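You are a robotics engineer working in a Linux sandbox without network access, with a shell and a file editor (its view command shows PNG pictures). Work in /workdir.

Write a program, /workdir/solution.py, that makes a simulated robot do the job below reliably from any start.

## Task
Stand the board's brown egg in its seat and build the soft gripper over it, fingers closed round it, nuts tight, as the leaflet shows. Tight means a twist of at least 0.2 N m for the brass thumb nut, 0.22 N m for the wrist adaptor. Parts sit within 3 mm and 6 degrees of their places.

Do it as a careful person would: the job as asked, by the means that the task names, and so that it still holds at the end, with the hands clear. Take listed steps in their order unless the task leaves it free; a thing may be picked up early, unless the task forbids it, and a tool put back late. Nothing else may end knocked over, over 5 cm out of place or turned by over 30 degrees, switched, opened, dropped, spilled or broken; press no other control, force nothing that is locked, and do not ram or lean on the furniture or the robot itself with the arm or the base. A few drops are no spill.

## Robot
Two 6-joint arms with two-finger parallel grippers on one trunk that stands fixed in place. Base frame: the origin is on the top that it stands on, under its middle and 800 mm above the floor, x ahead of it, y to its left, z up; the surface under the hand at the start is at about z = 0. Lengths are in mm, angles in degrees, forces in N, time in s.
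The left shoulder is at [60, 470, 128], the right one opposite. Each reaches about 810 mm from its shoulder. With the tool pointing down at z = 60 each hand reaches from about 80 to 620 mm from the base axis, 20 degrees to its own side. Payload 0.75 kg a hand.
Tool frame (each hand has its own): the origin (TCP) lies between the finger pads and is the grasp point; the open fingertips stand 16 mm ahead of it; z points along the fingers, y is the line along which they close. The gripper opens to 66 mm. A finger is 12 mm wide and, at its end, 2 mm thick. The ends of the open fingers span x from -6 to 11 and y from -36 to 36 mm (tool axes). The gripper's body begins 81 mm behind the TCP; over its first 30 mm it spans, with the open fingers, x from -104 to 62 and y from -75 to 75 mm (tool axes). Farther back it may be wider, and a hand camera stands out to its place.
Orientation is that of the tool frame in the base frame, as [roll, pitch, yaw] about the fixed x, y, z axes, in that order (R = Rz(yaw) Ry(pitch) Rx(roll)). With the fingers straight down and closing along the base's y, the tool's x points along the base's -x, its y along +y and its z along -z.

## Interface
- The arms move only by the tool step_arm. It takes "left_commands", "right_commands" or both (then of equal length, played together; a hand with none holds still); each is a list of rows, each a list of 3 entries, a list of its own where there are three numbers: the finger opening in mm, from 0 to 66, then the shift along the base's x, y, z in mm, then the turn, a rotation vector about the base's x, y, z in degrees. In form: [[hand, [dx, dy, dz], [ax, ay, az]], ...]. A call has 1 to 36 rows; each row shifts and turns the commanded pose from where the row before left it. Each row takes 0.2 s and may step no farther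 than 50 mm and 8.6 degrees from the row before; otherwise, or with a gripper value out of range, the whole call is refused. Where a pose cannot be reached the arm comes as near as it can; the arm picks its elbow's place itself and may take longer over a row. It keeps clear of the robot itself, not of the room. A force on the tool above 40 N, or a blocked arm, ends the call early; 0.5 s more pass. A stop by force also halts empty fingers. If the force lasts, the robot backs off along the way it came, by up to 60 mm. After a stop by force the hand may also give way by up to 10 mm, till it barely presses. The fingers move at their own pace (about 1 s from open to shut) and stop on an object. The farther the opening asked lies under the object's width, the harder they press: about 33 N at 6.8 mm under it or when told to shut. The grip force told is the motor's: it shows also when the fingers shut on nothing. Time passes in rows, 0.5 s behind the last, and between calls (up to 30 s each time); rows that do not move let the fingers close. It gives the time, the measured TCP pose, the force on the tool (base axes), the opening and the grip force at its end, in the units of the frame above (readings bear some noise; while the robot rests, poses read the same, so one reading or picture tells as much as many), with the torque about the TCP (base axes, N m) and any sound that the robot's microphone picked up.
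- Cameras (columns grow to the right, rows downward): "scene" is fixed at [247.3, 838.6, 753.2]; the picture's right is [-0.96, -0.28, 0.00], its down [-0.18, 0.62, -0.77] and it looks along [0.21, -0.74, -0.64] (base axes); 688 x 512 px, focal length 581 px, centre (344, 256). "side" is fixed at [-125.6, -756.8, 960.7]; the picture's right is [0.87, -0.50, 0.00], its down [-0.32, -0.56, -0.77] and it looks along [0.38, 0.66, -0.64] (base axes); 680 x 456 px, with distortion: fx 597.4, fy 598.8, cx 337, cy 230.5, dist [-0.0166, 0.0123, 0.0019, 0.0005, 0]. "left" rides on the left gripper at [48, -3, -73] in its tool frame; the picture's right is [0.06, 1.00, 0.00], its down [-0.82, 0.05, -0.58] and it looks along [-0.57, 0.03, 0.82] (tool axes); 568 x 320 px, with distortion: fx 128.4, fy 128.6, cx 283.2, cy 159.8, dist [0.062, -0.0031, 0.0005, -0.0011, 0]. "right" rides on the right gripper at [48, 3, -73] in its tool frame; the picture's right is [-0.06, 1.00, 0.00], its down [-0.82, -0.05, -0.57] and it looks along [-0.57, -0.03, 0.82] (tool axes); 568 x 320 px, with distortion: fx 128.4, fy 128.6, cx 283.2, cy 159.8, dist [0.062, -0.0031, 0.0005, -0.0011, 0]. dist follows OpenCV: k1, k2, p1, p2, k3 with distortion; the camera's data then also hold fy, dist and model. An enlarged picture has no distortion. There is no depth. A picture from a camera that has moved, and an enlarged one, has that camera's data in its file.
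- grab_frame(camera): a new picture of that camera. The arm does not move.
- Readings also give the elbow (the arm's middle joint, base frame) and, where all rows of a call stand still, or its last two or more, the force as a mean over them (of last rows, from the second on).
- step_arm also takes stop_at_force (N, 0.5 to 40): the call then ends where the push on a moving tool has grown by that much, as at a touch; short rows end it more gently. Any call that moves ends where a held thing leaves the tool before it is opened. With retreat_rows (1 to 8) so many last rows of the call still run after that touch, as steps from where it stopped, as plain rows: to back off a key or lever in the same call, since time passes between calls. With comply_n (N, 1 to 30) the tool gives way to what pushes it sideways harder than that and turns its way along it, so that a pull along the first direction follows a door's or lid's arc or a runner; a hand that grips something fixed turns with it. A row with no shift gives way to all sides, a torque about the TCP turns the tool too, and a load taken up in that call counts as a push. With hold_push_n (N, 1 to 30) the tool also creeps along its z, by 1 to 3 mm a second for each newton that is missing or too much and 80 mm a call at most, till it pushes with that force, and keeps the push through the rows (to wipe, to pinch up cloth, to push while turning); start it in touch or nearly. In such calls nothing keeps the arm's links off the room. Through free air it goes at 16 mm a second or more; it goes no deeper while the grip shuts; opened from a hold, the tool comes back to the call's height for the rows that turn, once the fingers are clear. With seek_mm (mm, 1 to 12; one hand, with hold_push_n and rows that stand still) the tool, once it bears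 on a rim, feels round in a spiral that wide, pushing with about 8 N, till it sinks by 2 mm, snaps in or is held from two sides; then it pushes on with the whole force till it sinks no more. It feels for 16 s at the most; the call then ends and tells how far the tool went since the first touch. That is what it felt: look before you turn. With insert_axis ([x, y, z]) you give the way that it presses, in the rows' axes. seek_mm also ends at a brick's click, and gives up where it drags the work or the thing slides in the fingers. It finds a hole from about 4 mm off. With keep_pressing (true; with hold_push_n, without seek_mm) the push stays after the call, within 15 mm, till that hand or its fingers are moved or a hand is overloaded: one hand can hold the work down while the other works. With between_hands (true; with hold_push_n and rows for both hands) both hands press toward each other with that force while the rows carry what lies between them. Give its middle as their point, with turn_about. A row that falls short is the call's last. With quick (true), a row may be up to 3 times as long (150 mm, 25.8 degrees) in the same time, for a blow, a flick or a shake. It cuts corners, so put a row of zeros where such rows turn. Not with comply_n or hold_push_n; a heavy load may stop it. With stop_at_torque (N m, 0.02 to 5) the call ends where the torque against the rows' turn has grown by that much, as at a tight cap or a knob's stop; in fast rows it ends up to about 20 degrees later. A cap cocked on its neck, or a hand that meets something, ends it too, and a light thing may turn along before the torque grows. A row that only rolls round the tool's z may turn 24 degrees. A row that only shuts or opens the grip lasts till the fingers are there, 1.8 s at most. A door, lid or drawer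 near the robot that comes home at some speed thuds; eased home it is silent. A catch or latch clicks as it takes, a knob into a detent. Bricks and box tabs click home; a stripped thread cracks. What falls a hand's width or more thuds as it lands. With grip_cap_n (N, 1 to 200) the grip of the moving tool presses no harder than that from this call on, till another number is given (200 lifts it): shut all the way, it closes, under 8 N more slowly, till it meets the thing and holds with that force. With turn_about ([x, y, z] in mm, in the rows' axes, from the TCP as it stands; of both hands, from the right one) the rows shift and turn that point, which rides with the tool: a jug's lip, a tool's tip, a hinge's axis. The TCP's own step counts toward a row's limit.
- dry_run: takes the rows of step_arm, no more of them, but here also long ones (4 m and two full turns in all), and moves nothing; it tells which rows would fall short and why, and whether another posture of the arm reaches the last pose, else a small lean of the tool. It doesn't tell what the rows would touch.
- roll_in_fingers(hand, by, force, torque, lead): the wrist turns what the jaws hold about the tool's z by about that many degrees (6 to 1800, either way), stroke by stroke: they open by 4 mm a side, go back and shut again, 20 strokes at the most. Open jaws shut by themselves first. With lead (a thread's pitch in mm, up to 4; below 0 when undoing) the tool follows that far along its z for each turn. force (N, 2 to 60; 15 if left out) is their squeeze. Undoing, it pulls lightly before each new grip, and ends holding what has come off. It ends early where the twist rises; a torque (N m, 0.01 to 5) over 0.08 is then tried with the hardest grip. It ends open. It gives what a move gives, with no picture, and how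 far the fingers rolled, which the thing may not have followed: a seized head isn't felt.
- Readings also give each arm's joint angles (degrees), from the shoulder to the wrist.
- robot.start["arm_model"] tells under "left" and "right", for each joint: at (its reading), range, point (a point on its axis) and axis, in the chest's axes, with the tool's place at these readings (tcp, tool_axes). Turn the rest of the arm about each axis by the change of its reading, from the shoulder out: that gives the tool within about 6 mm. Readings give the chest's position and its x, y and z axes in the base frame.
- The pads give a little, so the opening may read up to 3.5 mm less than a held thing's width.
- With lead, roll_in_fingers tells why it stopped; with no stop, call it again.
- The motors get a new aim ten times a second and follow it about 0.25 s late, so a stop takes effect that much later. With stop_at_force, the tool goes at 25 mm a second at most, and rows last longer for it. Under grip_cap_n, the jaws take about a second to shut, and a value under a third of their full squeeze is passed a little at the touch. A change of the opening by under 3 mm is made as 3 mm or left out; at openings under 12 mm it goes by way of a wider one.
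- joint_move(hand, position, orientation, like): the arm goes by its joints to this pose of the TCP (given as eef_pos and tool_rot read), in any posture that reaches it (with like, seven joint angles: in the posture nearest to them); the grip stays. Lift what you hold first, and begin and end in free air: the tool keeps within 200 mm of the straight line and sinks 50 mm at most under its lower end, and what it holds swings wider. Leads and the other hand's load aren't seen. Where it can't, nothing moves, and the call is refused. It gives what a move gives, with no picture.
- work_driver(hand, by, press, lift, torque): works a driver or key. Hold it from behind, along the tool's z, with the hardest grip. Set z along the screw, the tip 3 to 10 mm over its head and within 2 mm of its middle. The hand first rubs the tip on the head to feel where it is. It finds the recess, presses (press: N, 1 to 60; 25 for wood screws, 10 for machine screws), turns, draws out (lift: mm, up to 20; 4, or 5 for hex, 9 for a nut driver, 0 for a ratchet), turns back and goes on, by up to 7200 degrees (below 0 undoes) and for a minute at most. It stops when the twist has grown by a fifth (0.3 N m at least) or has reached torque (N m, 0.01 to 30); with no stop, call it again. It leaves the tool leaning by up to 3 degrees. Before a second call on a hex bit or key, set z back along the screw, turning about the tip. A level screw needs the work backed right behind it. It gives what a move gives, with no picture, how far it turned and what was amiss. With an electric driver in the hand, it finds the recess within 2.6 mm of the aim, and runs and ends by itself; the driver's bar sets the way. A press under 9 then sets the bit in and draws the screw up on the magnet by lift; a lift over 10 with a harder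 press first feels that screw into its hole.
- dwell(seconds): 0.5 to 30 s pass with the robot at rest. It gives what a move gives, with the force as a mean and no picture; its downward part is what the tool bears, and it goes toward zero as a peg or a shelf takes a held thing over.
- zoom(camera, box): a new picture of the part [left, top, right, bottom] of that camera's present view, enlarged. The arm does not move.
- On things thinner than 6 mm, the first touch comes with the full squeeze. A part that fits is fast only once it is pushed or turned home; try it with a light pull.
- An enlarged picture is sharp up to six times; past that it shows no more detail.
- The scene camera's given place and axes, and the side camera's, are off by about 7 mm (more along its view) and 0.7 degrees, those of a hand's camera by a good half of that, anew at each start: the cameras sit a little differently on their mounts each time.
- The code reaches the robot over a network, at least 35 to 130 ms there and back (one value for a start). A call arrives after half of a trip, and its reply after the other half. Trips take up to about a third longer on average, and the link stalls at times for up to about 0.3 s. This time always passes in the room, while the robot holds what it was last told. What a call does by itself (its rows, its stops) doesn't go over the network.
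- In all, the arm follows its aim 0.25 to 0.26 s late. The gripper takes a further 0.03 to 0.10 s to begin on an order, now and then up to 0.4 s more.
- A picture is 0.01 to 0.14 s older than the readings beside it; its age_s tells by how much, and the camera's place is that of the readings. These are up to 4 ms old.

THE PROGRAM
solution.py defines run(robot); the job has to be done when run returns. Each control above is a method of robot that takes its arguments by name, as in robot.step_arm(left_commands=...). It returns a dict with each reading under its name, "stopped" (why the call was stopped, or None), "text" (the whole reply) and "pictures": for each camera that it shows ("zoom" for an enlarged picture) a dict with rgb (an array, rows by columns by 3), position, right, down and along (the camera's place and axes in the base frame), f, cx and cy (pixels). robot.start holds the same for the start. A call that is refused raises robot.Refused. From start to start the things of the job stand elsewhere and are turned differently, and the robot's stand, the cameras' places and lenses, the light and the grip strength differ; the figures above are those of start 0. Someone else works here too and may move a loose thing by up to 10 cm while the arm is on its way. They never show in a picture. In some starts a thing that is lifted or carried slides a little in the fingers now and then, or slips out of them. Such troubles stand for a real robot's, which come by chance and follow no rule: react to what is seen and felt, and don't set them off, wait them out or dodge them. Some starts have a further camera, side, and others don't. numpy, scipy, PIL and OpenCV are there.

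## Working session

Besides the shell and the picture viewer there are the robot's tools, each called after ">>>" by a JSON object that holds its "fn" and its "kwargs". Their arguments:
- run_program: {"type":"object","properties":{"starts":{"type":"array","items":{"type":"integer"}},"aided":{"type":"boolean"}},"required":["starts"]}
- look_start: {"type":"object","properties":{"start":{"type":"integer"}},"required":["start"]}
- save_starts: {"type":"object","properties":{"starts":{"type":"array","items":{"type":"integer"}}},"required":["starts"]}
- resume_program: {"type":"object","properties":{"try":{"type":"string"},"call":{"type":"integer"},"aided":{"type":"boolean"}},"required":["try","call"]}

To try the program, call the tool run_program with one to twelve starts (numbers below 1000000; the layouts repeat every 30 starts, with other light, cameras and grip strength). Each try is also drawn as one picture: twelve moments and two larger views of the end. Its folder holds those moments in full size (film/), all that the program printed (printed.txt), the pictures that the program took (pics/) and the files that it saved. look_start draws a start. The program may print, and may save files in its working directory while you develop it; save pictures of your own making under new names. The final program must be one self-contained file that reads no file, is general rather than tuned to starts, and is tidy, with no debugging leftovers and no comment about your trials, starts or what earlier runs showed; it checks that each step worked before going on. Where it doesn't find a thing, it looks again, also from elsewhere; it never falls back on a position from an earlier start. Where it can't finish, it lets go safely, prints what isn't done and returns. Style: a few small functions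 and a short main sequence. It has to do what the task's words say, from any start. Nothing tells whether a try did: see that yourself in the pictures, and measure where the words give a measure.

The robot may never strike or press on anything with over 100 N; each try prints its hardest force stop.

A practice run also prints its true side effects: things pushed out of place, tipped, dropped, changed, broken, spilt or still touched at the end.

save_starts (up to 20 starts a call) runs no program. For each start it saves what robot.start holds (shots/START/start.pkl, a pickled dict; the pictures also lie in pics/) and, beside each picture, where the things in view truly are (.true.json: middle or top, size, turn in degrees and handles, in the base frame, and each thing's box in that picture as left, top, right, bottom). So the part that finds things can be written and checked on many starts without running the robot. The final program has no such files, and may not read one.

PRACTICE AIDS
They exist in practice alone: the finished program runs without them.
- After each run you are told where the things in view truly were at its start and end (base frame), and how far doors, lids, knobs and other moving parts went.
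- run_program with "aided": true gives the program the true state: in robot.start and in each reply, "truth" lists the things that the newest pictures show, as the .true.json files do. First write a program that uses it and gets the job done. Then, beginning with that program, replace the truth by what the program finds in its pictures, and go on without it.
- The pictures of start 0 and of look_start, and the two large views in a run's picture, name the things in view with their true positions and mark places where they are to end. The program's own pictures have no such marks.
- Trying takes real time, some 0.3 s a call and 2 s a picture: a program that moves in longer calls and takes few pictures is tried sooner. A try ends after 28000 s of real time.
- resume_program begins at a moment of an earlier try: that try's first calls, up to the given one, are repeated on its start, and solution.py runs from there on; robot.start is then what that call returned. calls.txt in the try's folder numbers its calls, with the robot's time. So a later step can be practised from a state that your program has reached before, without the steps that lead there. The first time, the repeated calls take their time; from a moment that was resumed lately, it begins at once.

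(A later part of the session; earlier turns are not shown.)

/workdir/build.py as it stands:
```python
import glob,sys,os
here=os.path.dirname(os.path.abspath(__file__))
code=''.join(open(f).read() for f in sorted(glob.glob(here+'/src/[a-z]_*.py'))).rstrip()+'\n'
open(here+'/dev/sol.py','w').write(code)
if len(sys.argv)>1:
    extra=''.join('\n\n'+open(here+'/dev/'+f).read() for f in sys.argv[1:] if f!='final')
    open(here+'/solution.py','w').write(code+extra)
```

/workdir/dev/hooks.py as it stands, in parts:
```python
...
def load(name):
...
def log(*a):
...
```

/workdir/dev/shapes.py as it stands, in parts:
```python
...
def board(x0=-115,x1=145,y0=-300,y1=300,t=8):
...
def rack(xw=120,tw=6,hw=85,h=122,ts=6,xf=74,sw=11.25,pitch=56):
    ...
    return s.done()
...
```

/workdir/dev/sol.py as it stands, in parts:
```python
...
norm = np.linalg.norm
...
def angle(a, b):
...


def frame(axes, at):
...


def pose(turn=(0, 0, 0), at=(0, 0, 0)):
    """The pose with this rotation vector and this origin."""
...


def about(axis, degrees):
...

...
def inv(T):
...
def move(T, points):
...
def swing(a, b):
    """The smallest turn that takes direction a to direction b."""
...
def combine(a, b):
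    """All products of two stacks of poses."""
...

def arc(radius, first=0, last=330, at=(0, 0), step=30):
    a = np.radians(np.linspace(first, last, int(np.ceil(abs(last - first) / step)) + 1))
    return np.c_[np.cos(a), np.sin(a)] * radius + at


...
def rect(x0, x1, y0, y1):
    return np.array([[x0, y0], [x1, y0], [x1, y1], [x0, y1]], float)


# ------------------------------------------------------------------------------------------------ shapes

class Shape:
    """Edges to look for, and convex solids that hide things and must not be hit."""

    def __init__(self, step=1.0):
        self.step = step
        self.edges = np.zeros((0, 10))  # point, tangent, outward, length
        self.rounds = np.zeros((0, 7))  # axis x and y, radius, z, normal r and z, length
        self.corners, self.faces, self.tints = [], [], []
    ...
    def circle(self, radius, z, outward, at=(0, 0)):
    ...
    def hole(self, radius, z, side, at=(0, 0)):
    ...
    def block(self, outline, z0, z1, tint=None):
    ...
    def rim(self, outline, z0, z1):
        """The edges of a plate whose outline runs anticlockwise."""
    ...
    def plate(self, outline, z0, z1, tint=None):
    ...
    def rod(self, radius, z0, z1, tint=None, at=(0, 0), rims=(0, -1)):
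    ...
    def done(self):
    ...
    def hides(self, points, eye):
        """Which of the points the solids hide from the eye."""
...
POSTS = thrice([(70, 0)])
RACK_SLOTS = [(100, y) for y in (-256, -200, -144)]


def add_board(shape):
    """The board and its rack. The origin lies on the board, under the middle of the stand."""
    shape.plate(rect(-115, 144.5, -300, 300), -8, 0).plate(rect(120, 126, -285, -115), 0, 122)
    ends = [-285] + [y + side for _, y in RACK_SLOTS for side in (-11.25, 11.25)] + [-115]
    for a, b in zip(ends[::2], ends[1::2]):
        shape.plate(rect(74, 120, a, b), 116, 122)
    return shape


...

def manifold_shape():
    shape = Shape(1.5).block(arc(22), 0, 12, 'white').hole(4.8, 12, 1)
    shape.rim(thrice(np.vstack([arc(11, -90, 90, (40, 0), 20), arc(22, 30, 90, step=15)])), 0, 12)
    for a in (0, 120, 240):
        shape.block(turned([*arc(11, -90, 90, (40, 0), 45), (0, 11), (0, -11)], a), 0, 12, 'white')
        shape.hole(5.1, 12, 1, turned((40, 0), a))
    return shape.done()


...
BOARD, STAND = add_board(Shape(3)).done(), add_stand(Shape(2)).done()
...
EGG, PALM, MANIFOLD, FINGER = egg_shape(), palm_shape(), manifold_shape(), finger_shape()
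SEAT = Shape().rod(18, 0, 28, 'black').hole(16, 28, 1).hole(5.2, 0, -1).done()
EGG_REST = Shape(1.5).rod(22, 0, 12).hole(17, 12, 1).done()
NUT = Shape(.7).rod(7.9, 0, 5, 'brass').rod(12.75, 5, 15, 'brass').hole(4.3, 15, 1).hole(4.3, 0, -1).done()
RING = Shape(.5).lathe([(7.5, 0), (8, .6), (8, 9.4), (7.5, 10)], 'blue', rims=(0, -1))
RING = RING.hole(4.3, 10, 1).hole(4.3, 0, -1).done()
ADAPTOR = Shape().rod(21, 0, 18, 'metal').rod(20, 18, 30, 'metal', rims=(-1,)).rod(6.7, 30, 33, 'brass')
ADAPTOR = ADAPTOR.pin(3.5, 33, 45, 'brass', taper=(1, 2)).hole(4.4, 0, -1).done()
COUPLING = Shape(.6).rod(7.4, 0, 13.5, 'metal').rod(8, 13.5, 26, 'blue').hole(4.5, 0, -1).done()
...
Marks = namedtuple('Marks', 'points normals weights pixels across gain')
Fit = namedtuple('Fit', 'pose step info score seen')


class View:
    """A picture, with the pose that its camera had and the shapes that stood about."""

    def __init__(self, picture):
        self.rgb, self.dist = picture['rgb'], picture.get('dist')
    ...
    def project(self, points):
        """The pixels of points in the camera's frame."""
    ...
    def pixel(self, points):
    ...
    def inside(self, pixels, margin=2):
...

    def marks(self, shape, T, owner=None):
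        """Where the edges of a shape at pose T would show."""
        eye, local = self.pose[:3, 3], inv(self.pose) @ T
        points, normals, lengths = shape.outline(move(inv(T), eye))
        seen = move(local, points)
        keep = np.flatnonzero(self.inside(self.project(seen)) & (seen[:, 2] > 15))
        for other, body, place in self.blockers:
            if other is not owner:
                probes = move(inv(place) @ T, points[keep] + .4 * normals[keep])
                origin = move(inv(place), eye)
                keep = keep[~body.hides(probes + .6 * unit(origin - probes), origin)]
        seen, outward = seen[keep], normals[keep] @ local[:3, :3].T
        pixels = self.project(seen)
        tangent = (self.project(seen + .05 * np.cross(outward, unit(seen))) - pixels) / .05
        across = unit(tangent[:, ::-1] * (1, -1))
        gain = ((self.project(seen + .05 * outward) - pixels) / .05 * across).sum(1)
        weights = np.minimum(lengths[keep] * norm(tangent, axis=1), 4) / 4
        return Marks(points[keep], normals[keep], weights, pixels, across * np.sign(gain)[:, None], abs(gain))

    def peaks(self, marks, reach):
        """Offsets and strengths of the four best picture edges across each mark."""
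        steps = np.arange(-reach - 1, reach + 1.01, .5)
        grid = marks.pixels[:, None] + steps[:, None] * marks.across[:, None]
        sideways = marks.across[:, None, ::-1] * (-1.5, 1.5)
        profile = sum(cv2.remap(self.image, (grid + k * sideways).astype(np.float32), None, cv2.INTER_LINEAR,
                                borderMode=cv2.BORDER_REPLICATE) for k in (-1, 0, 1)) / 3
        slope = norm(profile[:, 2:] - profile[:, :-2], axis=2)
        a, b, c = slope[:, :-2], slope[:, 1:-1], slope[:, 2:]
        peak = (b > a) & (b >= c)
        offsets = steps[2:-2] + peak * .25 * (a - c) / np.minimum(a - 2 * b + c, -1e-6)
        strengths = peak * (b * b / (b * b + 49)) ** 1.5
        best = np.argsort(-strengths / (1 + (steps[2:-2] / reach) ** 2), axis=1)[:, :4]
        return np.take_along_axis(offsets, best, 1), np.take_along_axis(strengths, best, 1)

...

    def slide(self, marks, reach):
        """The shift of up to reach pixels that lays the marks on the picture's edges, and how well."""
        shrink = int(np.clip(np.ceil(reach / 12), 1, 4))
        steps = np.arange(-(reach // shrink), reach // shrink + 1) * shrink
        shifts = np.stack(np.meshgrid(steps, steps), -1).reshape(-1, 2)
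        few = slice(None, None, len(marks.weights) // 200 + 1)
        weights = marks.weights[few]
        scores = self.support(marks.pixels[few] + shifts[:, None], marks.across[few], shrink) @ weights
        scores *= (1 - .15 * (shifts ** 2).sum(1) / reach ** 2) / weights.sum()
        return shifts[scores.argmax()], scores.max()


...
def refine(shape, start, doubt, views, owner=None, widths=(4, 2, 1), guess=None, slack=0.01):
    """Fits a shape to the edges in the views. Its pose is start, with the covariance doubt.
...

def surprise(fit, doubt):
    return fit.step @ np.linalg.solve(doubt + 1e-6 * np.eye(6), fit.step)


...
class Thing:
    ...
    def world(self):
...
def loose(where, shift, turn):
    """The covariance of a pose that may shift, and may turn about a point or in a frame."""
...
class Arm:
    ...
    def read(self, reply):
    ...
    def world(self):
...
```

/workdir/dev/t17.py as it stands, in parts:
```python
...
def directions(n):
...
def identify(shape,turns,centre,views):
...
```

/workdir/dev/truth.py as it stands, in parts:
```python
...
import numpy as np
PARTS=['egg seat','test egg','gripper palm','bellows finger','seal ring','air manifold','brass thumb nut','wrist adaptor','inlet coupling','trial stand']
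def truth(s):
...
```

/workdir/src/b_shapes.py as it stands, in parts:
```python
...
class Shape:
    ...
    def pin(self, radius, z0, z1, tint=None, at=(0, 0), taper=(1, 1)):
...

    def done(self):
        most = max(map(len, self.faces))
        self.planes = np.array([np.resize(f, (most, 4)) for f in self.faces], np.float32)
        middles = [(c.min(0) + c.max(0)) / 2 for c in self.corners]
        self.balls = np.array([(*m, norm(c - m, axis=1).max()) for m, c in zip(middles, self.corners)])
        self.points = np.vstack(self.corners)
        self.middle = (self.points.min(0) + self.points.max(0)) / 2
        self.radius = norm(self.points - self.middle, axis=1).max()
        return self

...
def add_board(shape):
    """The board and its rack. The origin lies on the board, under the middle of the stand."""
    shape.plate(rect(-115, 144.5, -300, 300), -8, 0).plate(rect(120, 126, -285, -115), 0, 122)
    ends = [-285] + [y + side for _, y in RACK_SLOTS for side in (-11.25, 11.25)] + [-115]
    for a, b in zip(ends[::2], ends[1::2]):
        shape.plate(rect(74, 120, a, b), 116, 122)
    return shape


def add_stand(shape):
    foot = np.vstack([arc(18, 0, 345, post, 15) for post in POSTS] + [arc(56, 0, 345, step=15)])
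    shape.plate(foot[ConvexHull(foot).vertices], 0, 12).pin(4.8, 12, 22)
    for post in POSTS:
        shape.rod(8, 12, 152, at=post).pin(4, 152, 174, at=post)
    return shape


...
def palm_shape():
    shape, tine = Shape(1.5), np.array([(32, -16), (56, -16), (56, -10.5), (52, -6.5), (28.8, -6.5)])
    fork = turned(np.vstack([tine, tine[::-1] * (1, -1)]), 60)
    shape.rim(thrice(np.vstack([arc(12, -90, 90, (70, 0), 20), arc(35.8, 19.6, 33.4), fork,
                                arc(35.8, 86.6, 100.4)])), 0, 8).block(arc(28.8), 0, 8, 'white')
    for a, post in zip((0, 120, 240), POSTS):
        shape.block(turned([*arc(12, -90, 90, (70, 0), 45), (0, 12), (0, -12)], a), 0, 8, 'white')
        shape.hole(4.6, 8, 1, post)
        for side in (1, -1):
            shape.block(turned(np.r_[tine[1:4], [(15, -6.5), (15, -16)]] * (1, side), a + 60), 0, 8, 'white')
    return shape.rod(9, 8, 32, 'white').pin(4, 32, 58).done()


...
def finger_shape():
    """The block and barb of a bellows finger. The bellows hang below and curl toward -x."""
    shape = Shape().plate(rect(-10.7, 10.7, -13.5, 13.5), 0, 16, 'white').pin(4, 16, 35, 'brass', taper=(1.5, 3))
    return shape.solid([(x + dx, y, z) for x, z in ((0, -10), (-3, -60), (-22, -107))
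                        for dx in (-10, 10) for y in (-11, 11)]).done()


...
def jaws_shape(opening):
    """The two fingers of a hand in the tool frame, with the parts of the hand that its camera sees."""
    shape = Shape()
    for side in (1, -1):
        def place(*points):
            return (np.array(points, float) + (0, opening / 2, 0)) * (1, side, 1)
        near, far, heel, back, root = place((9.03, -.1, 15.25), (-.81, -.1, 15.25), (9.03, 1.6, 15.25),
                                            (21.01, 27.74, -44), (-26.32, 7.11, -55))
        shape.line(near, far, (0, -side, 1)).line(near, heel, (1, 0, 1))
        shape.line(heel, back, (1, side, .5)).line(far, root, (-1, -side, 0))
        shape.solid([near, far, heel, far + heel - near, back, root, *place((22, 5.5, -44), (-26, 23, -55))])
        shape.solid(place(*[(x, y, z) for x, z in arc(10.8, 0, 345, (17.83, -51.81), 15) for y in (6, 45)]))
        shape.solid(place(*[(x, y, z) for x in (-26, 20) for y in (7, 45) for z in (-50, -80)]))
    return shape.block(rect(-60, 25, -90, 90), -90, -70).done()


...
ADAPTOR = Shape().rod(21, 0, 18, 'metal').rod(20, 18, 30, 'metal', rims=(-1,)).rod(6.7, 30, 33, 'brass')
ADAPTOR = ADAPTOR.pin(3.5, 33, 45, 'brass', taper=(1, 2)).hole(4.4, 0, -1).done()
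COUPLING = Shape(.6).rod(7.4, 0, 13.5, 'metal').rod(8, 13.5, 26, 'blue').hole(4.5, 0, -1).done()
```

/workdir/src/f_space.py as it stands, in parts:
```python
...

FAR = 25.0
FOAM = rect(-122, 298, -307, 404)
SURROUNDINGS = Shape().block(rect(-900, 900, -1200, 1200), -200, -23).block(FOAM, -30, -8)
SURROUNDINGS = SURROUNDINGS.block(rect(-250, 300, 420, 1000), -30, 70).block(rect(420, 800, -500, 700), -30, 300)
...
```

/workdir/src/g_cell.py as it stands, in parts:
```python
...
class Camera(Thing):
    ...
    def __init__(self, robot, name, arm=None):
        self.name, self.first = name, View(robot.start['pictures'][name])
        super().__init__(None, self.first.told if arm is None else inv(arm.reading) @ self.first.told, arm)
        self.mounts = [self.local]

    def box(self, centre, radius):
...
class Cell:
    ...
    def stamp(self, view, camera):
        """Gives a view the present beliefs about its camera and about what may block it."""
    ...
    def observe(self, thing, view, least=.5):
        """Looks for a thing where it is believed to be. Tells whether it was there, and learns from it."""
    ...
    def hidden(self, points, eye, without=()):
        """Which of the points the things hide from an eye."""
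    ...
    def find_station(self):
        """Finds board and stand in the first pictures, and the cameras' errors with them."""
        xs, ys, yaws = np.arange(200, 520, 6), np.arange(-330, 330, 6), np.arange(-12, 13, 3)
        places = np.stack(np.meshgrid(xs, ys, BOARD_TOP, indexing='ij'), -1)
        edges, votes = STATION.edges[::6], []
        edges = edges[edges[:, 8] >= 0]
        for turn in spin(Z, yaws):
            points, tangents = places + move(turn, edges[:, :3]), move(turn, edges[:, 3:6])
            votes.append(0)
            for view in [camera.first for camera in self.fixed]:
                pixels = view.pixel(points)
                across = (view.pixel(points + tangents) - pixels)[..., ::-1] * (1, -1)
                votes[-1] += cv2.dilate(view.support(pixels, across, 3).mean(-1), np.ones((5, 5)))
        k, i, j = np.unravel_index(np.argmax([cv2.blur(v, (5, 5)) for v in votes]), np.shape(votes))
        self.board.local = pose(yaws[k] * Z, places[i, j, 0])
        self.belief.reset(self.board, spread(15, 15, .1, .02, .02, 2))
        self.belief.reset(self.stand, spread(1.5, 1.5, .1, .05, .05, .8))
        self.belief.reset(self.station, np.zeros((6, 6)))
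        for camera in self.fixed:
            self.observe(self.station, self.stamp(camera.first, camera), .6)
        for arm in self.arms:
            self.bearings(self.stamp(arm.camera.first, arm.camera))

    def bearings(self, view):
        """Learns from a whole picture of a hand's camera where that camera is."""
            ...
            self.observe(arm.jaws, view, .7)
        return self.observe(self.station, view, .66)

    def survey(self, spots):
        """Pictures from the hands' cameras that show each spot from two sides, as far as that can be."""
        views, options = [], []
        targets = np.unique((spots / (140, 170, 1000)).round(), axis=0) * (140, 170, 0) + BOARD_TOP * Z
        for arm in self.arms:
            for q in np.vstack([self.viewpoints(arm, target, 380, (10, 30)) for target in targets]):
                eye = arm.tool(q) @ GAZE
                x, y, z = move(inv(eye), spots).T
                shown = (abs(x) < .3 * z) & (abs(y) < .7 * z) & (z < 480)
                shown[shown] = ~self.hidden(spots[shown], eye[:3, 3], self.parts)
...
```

```bash
cd /workdir; export OMP_NUM_THREADS=1; python3 - <<'E'
p='src/a_geometry.py'; s=open(p).read()
s=s.replace('''def arc(radius''','''def directions(count):
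    """Up, down, and directions spread evenly between."""
    k = np.arange(count)
    return move(about(Z, 137.5 * k) @ about(Y, np.degrees(np.arccos(1 - 2 * k / (count - 1)))), Z)


def arc(radius''')
open(p,'w').write(s)

p='src/b_shapes.py'; s=open(p).read()
s=s.replace("EGG_REST = Shape(1.5).rod(22, 0, 12).hole(17, 12, 1).done()\n","")
s=s.replace('''    shape.plate(rect(-115, 144.5, -300, 300), -8, 0).plate(rect(120, 126, -285, -115), 0, 122)
''','''    shape.plate(BOARD_EDGE, -8, 0).plate(rect(120, 126, -285, -115), 0, 122).rim(FOAM_EDGE, -23, -8)
    shape.block(FOAM_EDGE, -23, -8).circle(23, 14, (1, 1), EGG_REST).hole(19, 14, 1, EGG_REST)
    for a in range(0, 360, 60):
        shape.block(np.r_[arc(23, a, a + 60), arc(21, a, a + 60, step=60)] + EGG_REST, 0, 14)
''').replace('''"""The board and its rack. The origin''','''"""The board with its rack, egg rest and mat. The origin''')
s=s.replace('''RACK_SLOTS = [(100, y) for y in (-256, -200, -144)]
''','''RACK_SLOTS = [(100, y) for y in (-256, -200, -144)]
BOARD_EDGE, FOAM_EDGE, EGG_REST = rect(-115, 144.5, -300, 300), rect(-122, 298, -307, 404), (-80.3, 258)
''')
open(p,'w').write(s)

p='src/f_space.py'; s=open(p).read()
s=s.replace("FOAM = rect(-122, 298, -307, 404)\n","").replace(".block(FOAM, -30, -8)",".rod(34, -8, 38, at=SPARE_EGG)").replace("FAR = 25.0\n","FAR = 25.0\nSPARE_EGG = (-61, 358)\n")
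open(p,'w').write(s)

p='src/c_vision.py'; s=open(p).read()
s=s.replace('''Fit = namedtuple('Fit', 'pose step info score seen')
''','''Fit = namedtuple('Fit', 'pose step info score seen')

# Middle and spread of the logarithms of brightness, red over green and green over blue, next to the board's.
TINTS = {'blue': ((-.3, -.85, -.7), (2.5, .55, .55)), 'brass': ((-.4, .1, 1), (2, .4, .6)),
         'shell': ((.15, .2, .2), (1, .12, .18)), 'black': ((-1.4, -.18, -.18), (1.05, .14, .16)),
         'white': ((.85, -.16, -.11), (.6, .08, .1)), 'metal': ((.4, -.18, -.15), (.9, .1, .13))}
''')
s=s.replace('''    def slide(self''','''    def tint(self, name):
        """How well each pixel has this tint."""
        if name not in self.maps:
            logs = np.log((cv2.blur(self.rgb, (2, 2)) + 6) / (self.camera.board_colour() + 6), dtype=np.float32)
            features = np.dstack([logs.mean(2), logs[..., :2] - logs[..., 1:]])
            middle, width = np.float32(TINTS[name])
            self.maps[name] = np.exp(-np.square(np.square((features - middle) / width)).sum(2))
        return self.maps[name]

    def patches(self, name, centres, radius):
        """How much more of a tint there is on balls of this radius than round them."""
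        table, seen = cv2.integral(self.tint(name)), move(inv(self.pose), centres)
        pixels, means = self.project(seen), []
        for size in (.65, 1.1, 1.9):
            half = size * radius * self.focal / np.maximum(seen[:, 2:], 30)
            (u0, v0), (u1, v1) = [(pixels + 1 + k * half).astype(int).clip(0, self.size).T for k in (-1, 1)]
            means.append((table[v1, u1] - table[v0, u1] - table[v1, u0] + table[v0, u0], (u1 - u0) * (v1 - v0)))
        inner, outer = means[0], np.subtract(means[2], means[1])
        return inner[0] / np.maximum(inner[1], 1) - .7 * outer[0] / np.maximum(outer[1], 1)

    def likeness(self, shape, T):
        """The share of a shape's picture that has the tints it should have."""
        labels, names = np.full(self.rgb.shape[:2], 255, np.uint8), list(TINTS)
        for k in np.argsort(-norm(move(T, shape.balls[:, :3]) - self.pose[:3, 3], axis=1)):
            outline = cv2.convexHull(self.pixel(move(T, shape.corners[k])).clip(-9e3, 9e3).round().astype(np.int32))
            cv2.fillConvexPoly(labels, outline, names.index(shape.tints[k]) if shape.tints[k] else 255)
        shares = [self.tint(name)[labels == names.index(name)] for name in set(shape.tints) - {None}]
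        return sum(share.sum() for share in shares) / (sum(map(len, shares)) + 1)

    def slide(self''')
s=s.replace('''def surprise(''','''def identify(shape, turns, centre, views, owner=None):
    """Tries a shape in all these turns near a point. Gives the weight of the evidence, and the best fit."""
    guesses = []
    for T in pose(at=centre) @ turns @ pose(at=-shape.middle):
        info, pull, total = .02 * np.eye(3), np.zeros(3), 0
        for view in views:
            marks, axes = view.marks(shape, T, owner, blocked=False), view.pose[:3, :2]
            if len(marks.weights) > 5:
                scale = view.focal[0] / norm(view.pose[:3, 3] - centre)
                shift, score = view.slide(marks, int((5 + shape.radius / 6) * scale) + 1)
                info, pull = info + axes @ axes.T, pull + axes @ shift / scale
                total += score * marks.weights.sum() ** .5
        guesses.append((total, pose(at=np.linalg.solve(info, pull)) @ T))
    found = []
    for _, T in sorted(guesses, key=lambda guess: -guess[0])[:len(turns) // 20 + 3]:
        widths = [w for w in (6, 4) if w < 2 * scale_of(views, centre)] + [2.5, 1.5, 1]
        fit = refine(shape, T, loose(shape.middle, 4, 15), views, owner, widths, slack=1.5)
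        likeness = np.mean([view.likeness(shape, fit.pose) for view in views])
        found.append(((fit.score + .5 * likeness - .7) * fit.seen ** .5, fit, likeness))
    return max(found, key=lambda item: item[0])


def scale_of(views, point):
    """The pixels to a millimetre at a point."""
    return np.mean([view.focal[0] / norm(view.pose[:3, 3] - point) for view in views])


def surprise(''')
s=s.replace("def marks(self, shape, T, owner=None):","def marks(self, shape, T, owner=None, blocked=True):").replace("            if other is not owner:","            if blocked and other is not owner:")
s=s.replace('''    def peaks(self''','''    def shows(self, points, owner=None):
        """Which of the points are in the picture, and not hidden."""
        seen = self.inside(self.pixel(points)) & (move(inv(self.pose), points)[:, 2] > 15)
        for other, body, place in self.blockers:
            if other is not owner:
                seen[seen] = ~body.hides(move(inv(place), points[seen]), move(inv(place), self.pose[:3, 3]))
        return seen

    def peaks(self''')
open(p,'w').write(s)

p='src/g_cell.py'; s=open(p).read()
s=s.replace('''        self.mounts = [self.local]
''','''        self.mounts, self.colours = [self.local], []

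    def board_colour(self):
        return np.median(np.vstack(self.colours or [self.first.rgb[::9, ::9].reshape(-1, 3)]), 0)
''')
s=s.replace('''        return self.observe(self.station, view, .66)

''','''        self.observe(self.station, view, .66)
        self.sample_board(view)

    def sample_board(self, view):
        """Notes the board's colour in a picture. All tints are judged by it."""
        spots = move(self.board.world(), grid(rect(-105, 140, -290, 295), 20, 1))
        u, v = view.pixel(spots[view.shows(spots)]).astype(int).T
        if len(u) > 30 and len(view.camera.colours) < 12:
            view.camera.colours.append(view.rgb[v, u])

''')
s=s.replace('''self.stamp(camera.first, camera), .6)
''','''self.stamp(camera.first, camera), .6)
            self.sample_board(camera.first)
''')
open(p,'w').write(s)
p='src/a_geometry.py'; s=open(p).read()
s=s.replace('''    return np.array([[x0, y0], [x1, y0], [x1, y1], [x0, y1]], float)
''','''    return np.array([[x0, y0], [x1, y0], [x1, y1], [x0, y1]], float)


def grid(area, step, z=0):
    """Points all over a rect."""
    xs, ys = (np.arange(a, b, step) for a, b in zip(area[0], area[2]))
    return np.stack(np.meshgrid(xs, ys, z, indexing='ij'), -1).reshape(-1, 3)


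def within(area, points):
    return ((points[..., :2] > area[0]) & (points[..., :2] < area[2])).all(-1)
''')
open(p,'w').write(s)
E
cat > src/h_parts.py <<'E'
# ------------------------------------------------------------------------------------------- loose parts

Kind = namedtuple('Kind', 'name shape count tint patch turns')
ANY_WAY = swing(Z, directions(48))
FACE_UP = combine(swing(Z, np.r_[[Z], np.c_[arc(.4, 0, 288, step=72), np.ones(5)]]), about(Z, np.arange(0, 120, 12)))
KINDS = [Kind('palm', PALM, 1, 'white', 32, FACE_UP), Kind('manifold', MANIFOLD, 1, 'white', 22, FACE_UP),
         Kind('egg', EGG, 1, 'shell', 24, ANY_WAY), Kind('seat', SEAT, 1, 'black', 19, ANY_WAY),
         Kind('adaptor', ADAPTOR, 1, 'metal', 21, ANY_WAY), Kind('coupling', COUPLING, 1, 'blue', 9, ANY_WAY),
         Kind('nut', NUT, 3, 'brass', 12, ANY_WAY), Kind('ring', RING, 3, 'blue', 8, ANY_WAY)]


def ground(points):
    """The height of board, mat or table under points in the board's frame."""
    return np.select([within(BOARD_EDGE, points), within(FOAM_EDGE, points)], [0, -8], -23)


def proposals(kind, views, spots, shown):
    """The places, best first, where the views show patches of a kind's tint and size."""
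    centres = spots + min(kind.patch, 20) * Z
    scores = sum(np.where(seen, view.patches(kind.tint, centres, kind.patch), 0) for view, seen in zip(views, shown))
    scores = scores / (np.sum(shown, 0) + .4)
    while scores.max() > .1:
        best = scores.argmax()
        yield centres[best], scores[best]
        scores[norm(centres - centres[best], axis=1) < 1.8 * kind.patch] = 0


def best_views(views, centre, count=3):
    """The few views that show a point best, from different sides."""
    probes, chosen = centre + 6 * directions(9), []
    views = [(view, view.shows(probes).mean()) for view in views]
    for _ in range(count):
        worth = [seen * scale_of([view], centre) ** .5 * min([40] + [
            angle(view.pose[:3, 3] - centre, other.pose[:3, 3] - centre) for other in chosen]) for view, seen in views]
        if max(worth) > 0:
            chosen.append(views[np.argmax(worth)][0])
    return chosen


E
python3 build.py; cd dev; cat > t20.py <<'E'
from sol import *
exec(open('hooks.py').read())
from truth import truth
import glob, itertools
N={'seat':'egg seat','egg':'test egg','palm':'gripper palm','ring':'seal ring','manifold':'air manifold','nut':'brass thumb nut','adaptor':'wrist adaptor','coupling':'inlet coupling'}
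def prep(d):
    c,views=load(d+'/survey.pkl')
    c.board.shape=BOARD
    fingers=[(None.__class__,FINGER,c.board.world()@pose(at=(*p,122))) for p in RACK_SLOTS]
    for k in c.fixed+[a.camera for a in c.arms]: k.colours=[]
    for v in views: v.blockers+=fingers; c.sample_board(v)
    for a in c.arms: c.sample_board(a.camera.first)
    return c,views
if __name__=='__main__':
  for d in sorted(glob.glob('../runs/02[12]_start*')):
    s=int(d.split('start')[1]); c,views=prep(d); o,th=truth(s); t0=_time.time()
    spots=grid(rect(-300,300,-400,400),4); spots[:,2]=ground(spots); spots=move(c.board.world(),spots)
    shown=[v.shows(spots+12*Z) for v in views]
    line=''
    for k in KINDS:
        T=[move(c.board.world(),np.array(t['centre'])-o-23*Z) for t in th if t['name']==N[k.name]]
        line+=' | '+k.name[:3]
        for p,sc in itertools.islice(proposals(k,views,spots,shown),k.count+3):
            dd=min([norm((p-t)[:2]) for t in T]+[99]); line+=' %d%s'%(sc*100,'*' if dd<12 else '+' if dd<22 else '')
    print(s,line,'%.1fs'%(_time.time()-t0))
E
python3 t20.py
```

```text
11  | pal 71 66+ 34 32 | man 73+ 59 50 45 | egg 80* 66 | sea 47 46* 45 43 | ada 60* 57 55 55 | cou 78 74* 74 68 | nut 76* 73* 71* 14 11 10 | rin 79* 76* 75 64* 25 18+ 1.4s
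13  | pal | man | egg | sea | ada | cou | nut | rin 1.3s
29  | pal 63 63 49 44 | man 65+ 57 56 51 | egg 75* 73 | sea 67* 51 50 44 | ada 59 56 56 53 | cou 79 72 71* 70 | nut 71* 68* 66* 27 27 16 | rin 77* 72 72* 71* 22+ 21+ 1.3s
4  | pal | man | egg | sea | ada | cou | nut | rin 1.4s
16  | pal | man | egg | sea | ada | cou | nut | rin 1.4s
19  | pal | man | egg | sea | ada | cou | nut | rin 1.5s
2  | pal | man | egg | sea | ada | cou | nut | rin 1.6s
24  | pal | man | egg | sea | ada | cou | nut | rin 1.3s
27  | pal | man | egg | sea | ada | cou | nut | rin 1.5s
3  | pal | man | egg | sea | ada | cou | nut | rin 1.3s
6  | pal | man | egg | sea | ada | cou | nut | rin 1.4s
9  | pal | man | egg | sea | ada | cou | nut | rin 1.4s/workdir/dev/sol.py:451: RuntimeWarning: divide by zero encountered in log
  logs = np.log((cv2.blur(self.rgb, (2, 2)) + 6) / (self.camera.board_colour() + 6), dtype=np.float32)
/workdir/dev/sol.py:452: RuntimeWarning: invalid value encountered in subtract
  features = np.dstack([logs.mean(2), logs[..., :2] - logs[..., 1:]])
```

```bash
cd /workdir; export OMP_NUM_THREADS=1; sed -i 's/(cv2.blur(self.rgb, (2, 2)) + 6) /(cv2.blur(self.rgb, (3, 3)) + 6.) /' src/c_vision.py; python3 build.py; cd dev; python3 t20.py
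```

```text
11  | pal 71 67+ 34 32 | man 73+ 59 50 45 | egg 80* 67 | sea 47* 47 45 44 | ada 62* 57 55 54 | cou 80 76* 76 66 | nut 78* 74* 74* 13 10 | rin 82* 79* 76 67* 28* 26 1.4s
13  | pal 67 64 41 41 | man 68 60 56 54 | egg 84* 57 | sea 71* 40 39 35 | ada 68* 62 58 58 | cou 79 78 63* 37 | nut 83* 81* 81* 17 15 10 | rin 79* 79* 60 36* 29+ 17* 1.4s
29  | pal 64 63 49 45 | man 66+ 56 56 51 | egg 76* 74 | sea 70* 52 51 45 | ada 58 57 56 54 | cou 81 74 72* 71 | nut 74* 72* 70* 27 26 14 | rin 80* 75 74* 73* 26+ 18+ 1.4s
4  | pal 57 53 48 47 | man 48 47 43 42 | egg 79* 23 | sea 75* 50 45 37 | ada 61 57 54 54 | cou 87 85 77 51* | nut 76* 75* 74* 20 12 | rin 86 85* 76* 57 34 26+ 1.4s
16  | pal 71 63 41 36 | man 68+ 54 52 51 | egg 87* 69 | sea 76* 51 49 44 | ada 62 58 55 55 | cou 79 68 62 54* | nut 81* 80* 75* 33* 19+ 13 | rin 78* 69* 65* 54 17+ 10 1.4s
19  | pal 68 61 50 48 | man 62* 56 52 48 | egg 84* 61 11 | sea 77* 52 50 22 | ada 70+ 61 61 59 | cou 81 79 77 76* | nut 69* 69* 67* 28 11+ | rin 82* 77* 77* 76 19* 15 1.4s
2  | pal 70 66* 43 37 | man 66+ 60 54 54 | egg 83* 61 | sea 74* 52 43 34 | ada 61 57 56 56 | cou 83 83* 82 79 | nut 79* 78* 77* 20 10 | rin 86 83* 82* 78* 12+ 11 1.5s
24  | pal 71* 70 39 38 | man 65+ 58 56 49 | egg 84* 48 | sea 73* 51 47 44 | ada 57 55 54 53 | cou 78 76 76* 46 | nut 78* 64* 49* 13 13 11 | rin 80 78* 77* 44* 31* 26* 1.3s
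27  | pal 69 68 41 39 | man 66+ 53 52 49 | egg 83* 68 | sea 76* 52 49 48 | ada 77* 61 60 55 | cou 87* 80 78 66 | nut 75* 72* 61* 14+ 13 | rin 87 82* 77* 73* 30+ 1.5s
3  | pal 65 60 51 42 | man 56 56 55+ 51 | egg 68* 56 | sea 66* 55 48 43 | ada 60 57 54* 53 | cou 81 77 59 49* | nut 79* 73* 71* 29+ 22 11 | rin 83* 76* 60* 48 25 25 1.3s
6  | pal 68 64* 44 34 | man 65+ 60 55 54 | egg 86* 72 | sea 77* 50 48 45 | ada 59 58 57 56 | cou 77 75 66 53* | nut 76* 73* 45* 19 18 13 | rin 80* 80* 66* 56 25+ 20+ 1.4s
9  | pal 69 64+ 49 45 | man 69+ 62 58 54 | egg 84* 63 19 12 | sea 72* 53 45 43 | ada 57 56 56 56 | cou 84* 80 79 67 | nut 78* 77* 65* 21 13 11 | rin 84 78* 78* 67* 20+ 15+ 1.5s
```

```bash
cd /workdir; export OMP_NUM_THREADS=1; python3 - <<'E'
p='src/b_shapes.py'; s=open(p).read()
s=s.replace("plate(rect(120, 126, -285, -115), 0, 122)","plate(rect(120, 126, -285, -115), 0, 122, 'metal')").replace("plate(rect(74, 120, a, b), 116, 122)","plate(rect(74, 120, a, b), 116, 122, 'metal')")
s=s.replace("+ EGG_REST, 0, 14)","+ EGG_REST, 0, 14, 'metal')")
s=s.replace('''    shape.plate(BOARD_EDGE, -8, 0).plate(rect(120, 126, -285, -115), 0, 122, 'metal').rim(FOAM_EDGE, -23, -8)
    shape.block(FOAM_EDGE, -23, -8).circle(''','''    shape.plate(BOARD_EDGE, -8, 0).plate(FOAM_EDGE, -23, -8).plate(rect(120, 126, -285, -115), 0, 122, 'metal')
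    shape.circle(''')
s=s.replace("0, 12).pin(4.8, 12, 22)","0, 12, 'metal').pin(4.8, 12, 22, 'metal')").replace("shape.rod(8, 12, 152, at=post).pin(4, 152, 174, at=post)","shape.rod(8, 12, 152, 'metal', post).pin(4, 152, 174, 'metal', post)")
s=s.replace("for y in (-11, 11)]).done()","for y in (-11, 11)], 'white').done()")
s=s.replace("(22, 5.5, -44), (-26, 23, -55))])","(22, 5.5, -44), (-26, 23, -55))],\n                    'black')")
s=s.replace('''    def done(self):
''','''    def done(self, middle=None):
''').replace('''        self.middle = (self.points.min(0) + self.points.max(0)) / 2
''','''        self.middle = Z * ((self.points[:, 2].min() + self.points[:, 2].max()) / 2 if middle is None else middle)
''')
s=s.replace(".pin(4, 32, 58).done()",".pin(4, 32, 58).done(6)").replace(".hole(4.4, 0, -1).done()",".hole(4.4, 0, -1).done(16)").replace(".hole(4.5, 0, -1).done()",".hole(4.5, 0, -1).done(18)")
open(p,'w').write(s)

p='src/c_vision.py'; s=open(p).read()
a=s.index("    def patches("); b=s.index("    def slide(")
s=s[:a]+'''    def paint(self, shape, T):
        """A picture that numbers the tints which a shape at pose T would show."""
        labels = np.full(self.rgb.shape[:2], 255, np.uint8)
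        for k in np.argsort(-norm(move(T, shape.balls[:, :3]) - self.pose[:3, 3], axis=1)):
            corners = move(inv(self.pose) @ T, shape.corners[k])
            if shape.tints[k] and corners[:, 2].min() > 5:
                outline = cv2.convexHull(self.project(corners).round().astype(np.int32))
                cv2.fillConvexPoly(labels, outline, list(TINTS).index(shape.tints[k]))
        return labels

    def likeness(self, shape, T):
        """The share of a shape's picture that has the tints it should have."""
        labels = self.paint(shape, T)
        shares = [self.tint(name)[labels == k] for k, name in enumerate(TINTS) if name in shape.tints]
        return sum(share.sum() for share in shares) / (sum(map(len, shares)) + 1)

    def patches(self, name, centres, radius):
        """How much more of a tint there is on balls of this radius than round them, known things aside."""
        alike = [k for k, other in enumerate(TINTS) if other == name or {name, other} == {'white', 'metal'}]
        known = np.any([np.isin(self.paint(shape, T), alike) for _, shape, T in self.blockers], 0)
        table = cv2.integral(self.tint(name) * (1 - cv2.dilate(known.astype(np.uint8), np.ones((5, 5)))))
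        seen, sums = move(inv(self.pose), centres), []
        for size in (.7, 1.1, 1.9):
            half = size * radius * self.focal / np.maximum(seen[:, 2:], 30)
            (u0, v0), (u1, v1) = [(self.project(seen) + 1 + k * half).astype(int).clip(0, self.size).T for k in (-1, 1)]
            sums.append((table[v1, u1] - table[v0, u1] - table[v1, u0] + table[v0, u0], (u1 - u0) * (v1 - v0)))
        inner, outer = sums[0], np.subtract(sums[2], sums[1])
        return inner[0] / np.maximum(inner[1], 1) - .4 * outer[0] / np.maximum(outer[1], 1)

'''+s[b:]
open(p,'w').write(s)
p='src/h_parts.py'; s=open(p).read()
s=s.replace("centres = spots + min(kind.patch, 20) * Z","centres = spots + min(kind.patch, kind.shape.middle[2]) * Z")
s=s.replace("Kind('egg', EGG, 1,","Kind('egg', EGG, 2,")
open(p,'w').write(s)
E
python3 build.py; cd dev; cat > t21.py <<'E'
from t20 import *
for d in sorted(glob.glob('../runs/02[12]_start*'))[int(sys.argv[1])::2]:
    s=int(d.split('start')[1]); c,views=prep(d); o,th=truth(s); t0=_time.time()
    spots=grid(rect(-300,300,-400,400),4); spots[:,2]=ground(spots); spots=move(c.board.world(),spots)
    shown=[v.shows(spots+12*Z) for v in views]
    print(s)
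    for k in KINDS:
        tt=[t for t in th if t['name']==N[k.name] or k.name==t['name']=='egg']
        T=[move(c.board.world(),np.array(t['centre'])-o-23*Z) for t in tt]
        line='  '+k.name[:3]; res=[]
        for p,sc in itertools.islice(proposals(k,views,spots,shown),k.count+(3 if k.name in('coupling','adaptor') else 1)):
            ev,f,lk=identify(k.shape,k.turns,p,best_views(views,p))
            P=move(f.pose,k.shape.points); m=(P.min(0)+P.max(0))/2
            dd=[norm(m-t) for t in T]+[99]; j=np.argmin(dd); res.append((ev,f))
            line+=' | %d e%.1f s%.2f l%.2f'%(sc*100,ev,f.score,lk)+(' *%.0f t%.0f/%d'%(dd[j],angle(f.pose[:3,2],Z),tt[j].get('tilt',0)) if dd[j]<15 else '')
        for ev,f in sorted(res,key=lambda r:-r[0])[:k.count]:
            for v in views: v.blockers.append((1,k.shape,f.pose))
        print(line)
    print('  %.1fs'%(_time.time()-t0))
E
python3 t21.py 0 > o0.txt & python3 t21.py 1 > o1.txt; wait; cat o0.txt; grep -A12 '"name": "egg"' ../shots/0/pics/000_scene.true.json | tr -d ' \n' | cut -c1-200
```

```text
Traceback (most recent call last):
  File "/workdir/dev/t21.py", line 3, in <module>
    s=int(d.split('start')[1]); c,views=prep(d); o,th=truth(s); t0=_time.time()
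                                                                   ^^^^^
NameError: name '_time' is not defined
Traceback (most recent call last):
  File "/workdir/dev/t21.py", line 3, in <module>
    s=int(d.split('start')[1]); c,views=prep(d); o,th=truth(s); t0=_time.time()
                                                                   ^^^^^
NameError: name '_time' is not defined
```

```bash
cd /workdir/dev; export OMP_NUM_THREADS=1; sed -i '1a import time as _time' t21.py; python3 t21.py 0 > o0.txt & python3 t21.py 1 > o1.txt; wait; cat o0.txt; python3 -c "
from truth import truth
for s in range(30): print([(t['name'],t['size']) for t in truth(s)[1] if t['name'] in('egg','test egg')][:2]) if s<6 else 0"
```

```text
11
  pal | 75 e8.4 s0.63 l0.83 | 68 e-4.0 s0.33 l0.43
  man | 73 e9.5 s0.86 l0.81 *3 t0/0 | 43 e-1.2 s0.45 l0.28
  egg | 81 e5.6 s0.77 l0.91 *3 t95/99 | 65 e3.1 s0.72 l0.71
  sea | 60 e1.9 s0.43 l0.89 | 56 e2.0 s0.50 l0.76
  ada | 53 e4.0 s0.74 l0.46 *4 t90/90 | 32 e-0.7 s0.53 l0.23 | 21 e-2.6 s0.46 l0.12 | 20 e-7.7 s0.06 l0.18
  cou | 80 e3.1 s0.84 l0.59 | 77 e3.0 s0.81 l0.57 | 74 e4.0 s0.80 l0.74 *0 t90/90 | 65 e2.5 s0.80 l0.46
  nut | 80 e5.4 s0.83 l0.77 *0 t5/0 | 80 e6.5 s0.84 l0.77 *1 t179/180 | 77 e6.4 s0.82 l0.81 *1 t4/0 | 17 e1.4 s0.66 l0.46
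  rin | 83 e4.5 s0.87 l0.80 *0 t176/0 | 81 e4.4 s0.84 l0.76 *1 t175/0 | 67 e1.6 s0.79 l0.40 *13 t53/81 | 34 e1.6 s0.66 l0.51 *6 t47/81
  15.2s
29
  pal | 70 e8.9 s0.66 l0.77 | 58 e-3.6 s0.38 l0.33
  man | 62 e0.4 s0.46 l0.53 | 53 e5.1 s0.63 l0.65 *3 t18/24
  egg | 76 e4.0 s0.87 l0.92 *3 t178/0 | 74 e3.8 s0.79 l0.68
  sea | 71 e7.5 s0.81 l0.75 *3 t2/0 | 61 e3.6 s0.56 l0.83
  ada | 45 e-0.8 s0.44 l0.42 | 37 e4.1 s0.79 l0.43 *4 t16/17 | 30 e-0.1 s0.53 l0.32 | 29 e-0.8 s0.49 l0.30
  cou | 81 e2.8 s0.80 l0.57 | 76 e2.9 s0.88 l0.51 | 69 e4.2 s0.81 l0.64 *1 t87/88 | 69 e0.7 s0.67 l0.28
  nut | 76 e5.8 s0.85 l0.81 *4 t4/0 | 72 e5.7 s0.81 l0.78 *2 t3/0 | 68 e4.0 s0.73 l0.58 *4 t152/90 | 12 e-2.2 s0.35 l0.16
  rin | 81 e4.8 s0.85 l0.77 *0 t179/0 | 80 e5.0 s0.88 l0.82 *0 t178/0 | 75 e3.8 s0.83 l0.67 *1 t2/0 | 34 e2.6 s0.85 l0.58 *8 t52/0
  15.4s
16
  pal | 73 e-6.9 s0.27 l0.35 | 69 e9.1 s0.63 l0.84 *9 t12/0
  man | 75 e10.6 s0.86 l0.75 *3 t0/0 | 43 e-1.9 s0.31 l0.47
  egg | 87 e3.8 s0.72 l0.86 *3 t145/0 | 69 e3.3 s0.77 l0.81
  sea | 75 e7.2 s0.75 l0.76 *1 t1/0 | 59 e1.3 s0.44 l0.78
  ada | 52 e4.2 s0.76 l0.42 *1 t1/0 | 37 e-1.8 s0.41 l0.34 | 33 e-1.7 s0.45 l0.28 | 25 e-2.8 s0.44 l0.11
  cou | 79 e2.7 s0.84 l0.63 | 68 e2.8 s0.87 l0.50 | 57 e1.1 s0.70 l0.24 | 53 e4.9 s0.82 l0.67 *2 t87/88
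  nut | 83 e5.9 s0.85 l0.81 *1 t7/0 | 82 e5.2 s0.84 l0.80 *1 t8/0 | 77 e6.3 s0.83 l0.83 *1 t6/0 | 34 e2.9 s0.63 l0.68 *11 t30/0
  rin | 78 e3.7 s0.85 l0.69 *2 t59/41 | 68 e3.7 s0.84 l0.67 *1 t179/0 | 60 e3.5 s0.86 l0.51 *1 t89/90 | 14 e3.5 s0.81 l0.66 *4 t150/0
  15.7s
2
  pal | 75 e-4.3 s0.34 l0.37 | 74 e9.3 s0.60 l0.85
  man | 76 e10.2 s0.85 l0.81 *1 t0/0 | 43 e-6.4 s0.23 l0.26
  egg | 84 e4.5 s0.72 l0.79 *3 t78/0 | 59 e3.5 s0.75 l0.75
  sea | 74 e6.7 s0.74 l0.75 *2 t4/0 | 62 e-0.2 s0.29 l0.79
  ada | 62 e-0.2 s0.48 l0.41 | 48 e5.9 s0.77 l0.54 *2 t1/0 | 20 e-1.6 s0.48 l0.19 | 16 e1.4 s0.84 l0.40
  cou | 82 e3.7 s0.80 l0.63 | 82 e5.1 s0.83 l0.74 *1 t87/88 | 80 e3.0 s0.79 l0.59 | 78 e2.6 s0.77 l0.57
  nut | 81 e5.7 s0.83 l0.79 *2 t2/0 | 80 e5.1 s0.84 l0.74 *1 t2/0 | 78 e4.9 s0.84 l0.71 *1 t0/0
  rin | 86 e4.2 s0.86 l0.78 *1 t1/0 | 84 e5.1 s0.85 l0.85 *0 t177/0 | 78 e4.4 s0.81 l0.81 *1 t42/41 | 25 e4.4 s0.81 l0.81 *1 t137/41
  15.9s
27
  pal | 74 e17.2 s0.84 l0.87 *12 t0/0 | 71 e-6.1 s0.30 l0.33
  man | 74 e11.0 s0.88 l0.79 *1 t0/0 | 48 e-3.3 s0.31 l0.43
  egg | 83 e3.6 s0.71 l0.76 *5 t123/107 | 67 e4.9 s0.76 l0.79 | 10 e-1.9 s0.47 l0.02
  sea | 77 e7.2 s0.78 l0.75 *2 t2/0 | 60 e2.2 s0.47 l0.82
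  ada | 70 e3.3 s0.68 l0.54 | 42 e0.7 s0.50 l0.52 | 39 e-0.9 s0.40 l0.46 | 37 e-0.8 s0.49 l0.28
  cou | 86 e6.0 s0.84 l0.80 *1 t85/88 | 79 e2.7 s0.87 l0.58 | 77 e3.5 s0.88 l0.59 | 62 e1.8 s0.77 l0.44
  nut | 77 e6.5 s0.84 l0.82 *3 t5/0 | 73 e6.8 s0.85 l0.83 *0 t1/0 | 71 e5.6 s0.86 l0.66 *1 t176/180 | 30 e1.1 s0.60 l0.55
  rin | 82 e5.8 s0.88 l0.86 *1 t177/0 | 78 e4.0 s0.88 l0.70 *1 t2/0 | 67 e4.7 s0.88 l0.71 *1 t85/90 | 22 e3.8 s0.87 l0.63 *4 t179/0
  15.9s
6
  pal | 75 e16.2 s0.83 l0.88 *3 t0/0 | 64 e-5.6 s0.30 l0.31
  man | 67 e8.6 s0.87 l0.78 | 56 e8.1 s0.81 l0.75
  egg | 86 e3.1 s0.66 l0.89 *4 t114/0 | 70 e4.0 s0.75 l0.70
  sea | 78 e6.6 s0.75 l0.76 *1 t4/0 | 63 e2.3 s0.43 l0.87
  ada | 43 e5.0 s0.75 l0.50 *1 t1/0 | 26 e-1.1 s0.55 l0.11 | 25 e0.5 s0.53 l0.42 | 17 e1.8 s0.63 l0.69
  cou | 74 e2.6 s0.87 l0.54 | 71 e2.1 s0.75 l0.48 | 67 e2.1 s0.76 l0.34 | 48 e3.6 s0.83 l0.57 *1 t109/112
  nut | 79 e6.5 s0.84 l0.82 *2 t5/0 | 77 e5.2 s0.83 l0.72 *0 t2/0 | 51 e3.4 s0.85 l0.51 *1 t3/0 | 10 e-1.1 s0.49 l0.11
  rin | 84 e3.9 s0.86 l0.76 *0 t177/0 | 78 e4.1 s0.84 l0.73 *1 t83/90 | 70 e3.4 s0.79 l0.79 *0 t179/0 | 16 e3.0 s0.79 l0.71 *3 t131/0
  14.3s
[('test egg', [43.0, 43.0, 57.0])]
[('test egg', [43.0, 43.0, 57.0])]
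[('test egg', [43.0, 43.0, 57.0])]
[('test egg', [43.0, 43.0, 57.0])]
[('test egg', [43.0, 43.0, 57.0])]
[('test egg', [43.0, 43.0, 57.0])]
```

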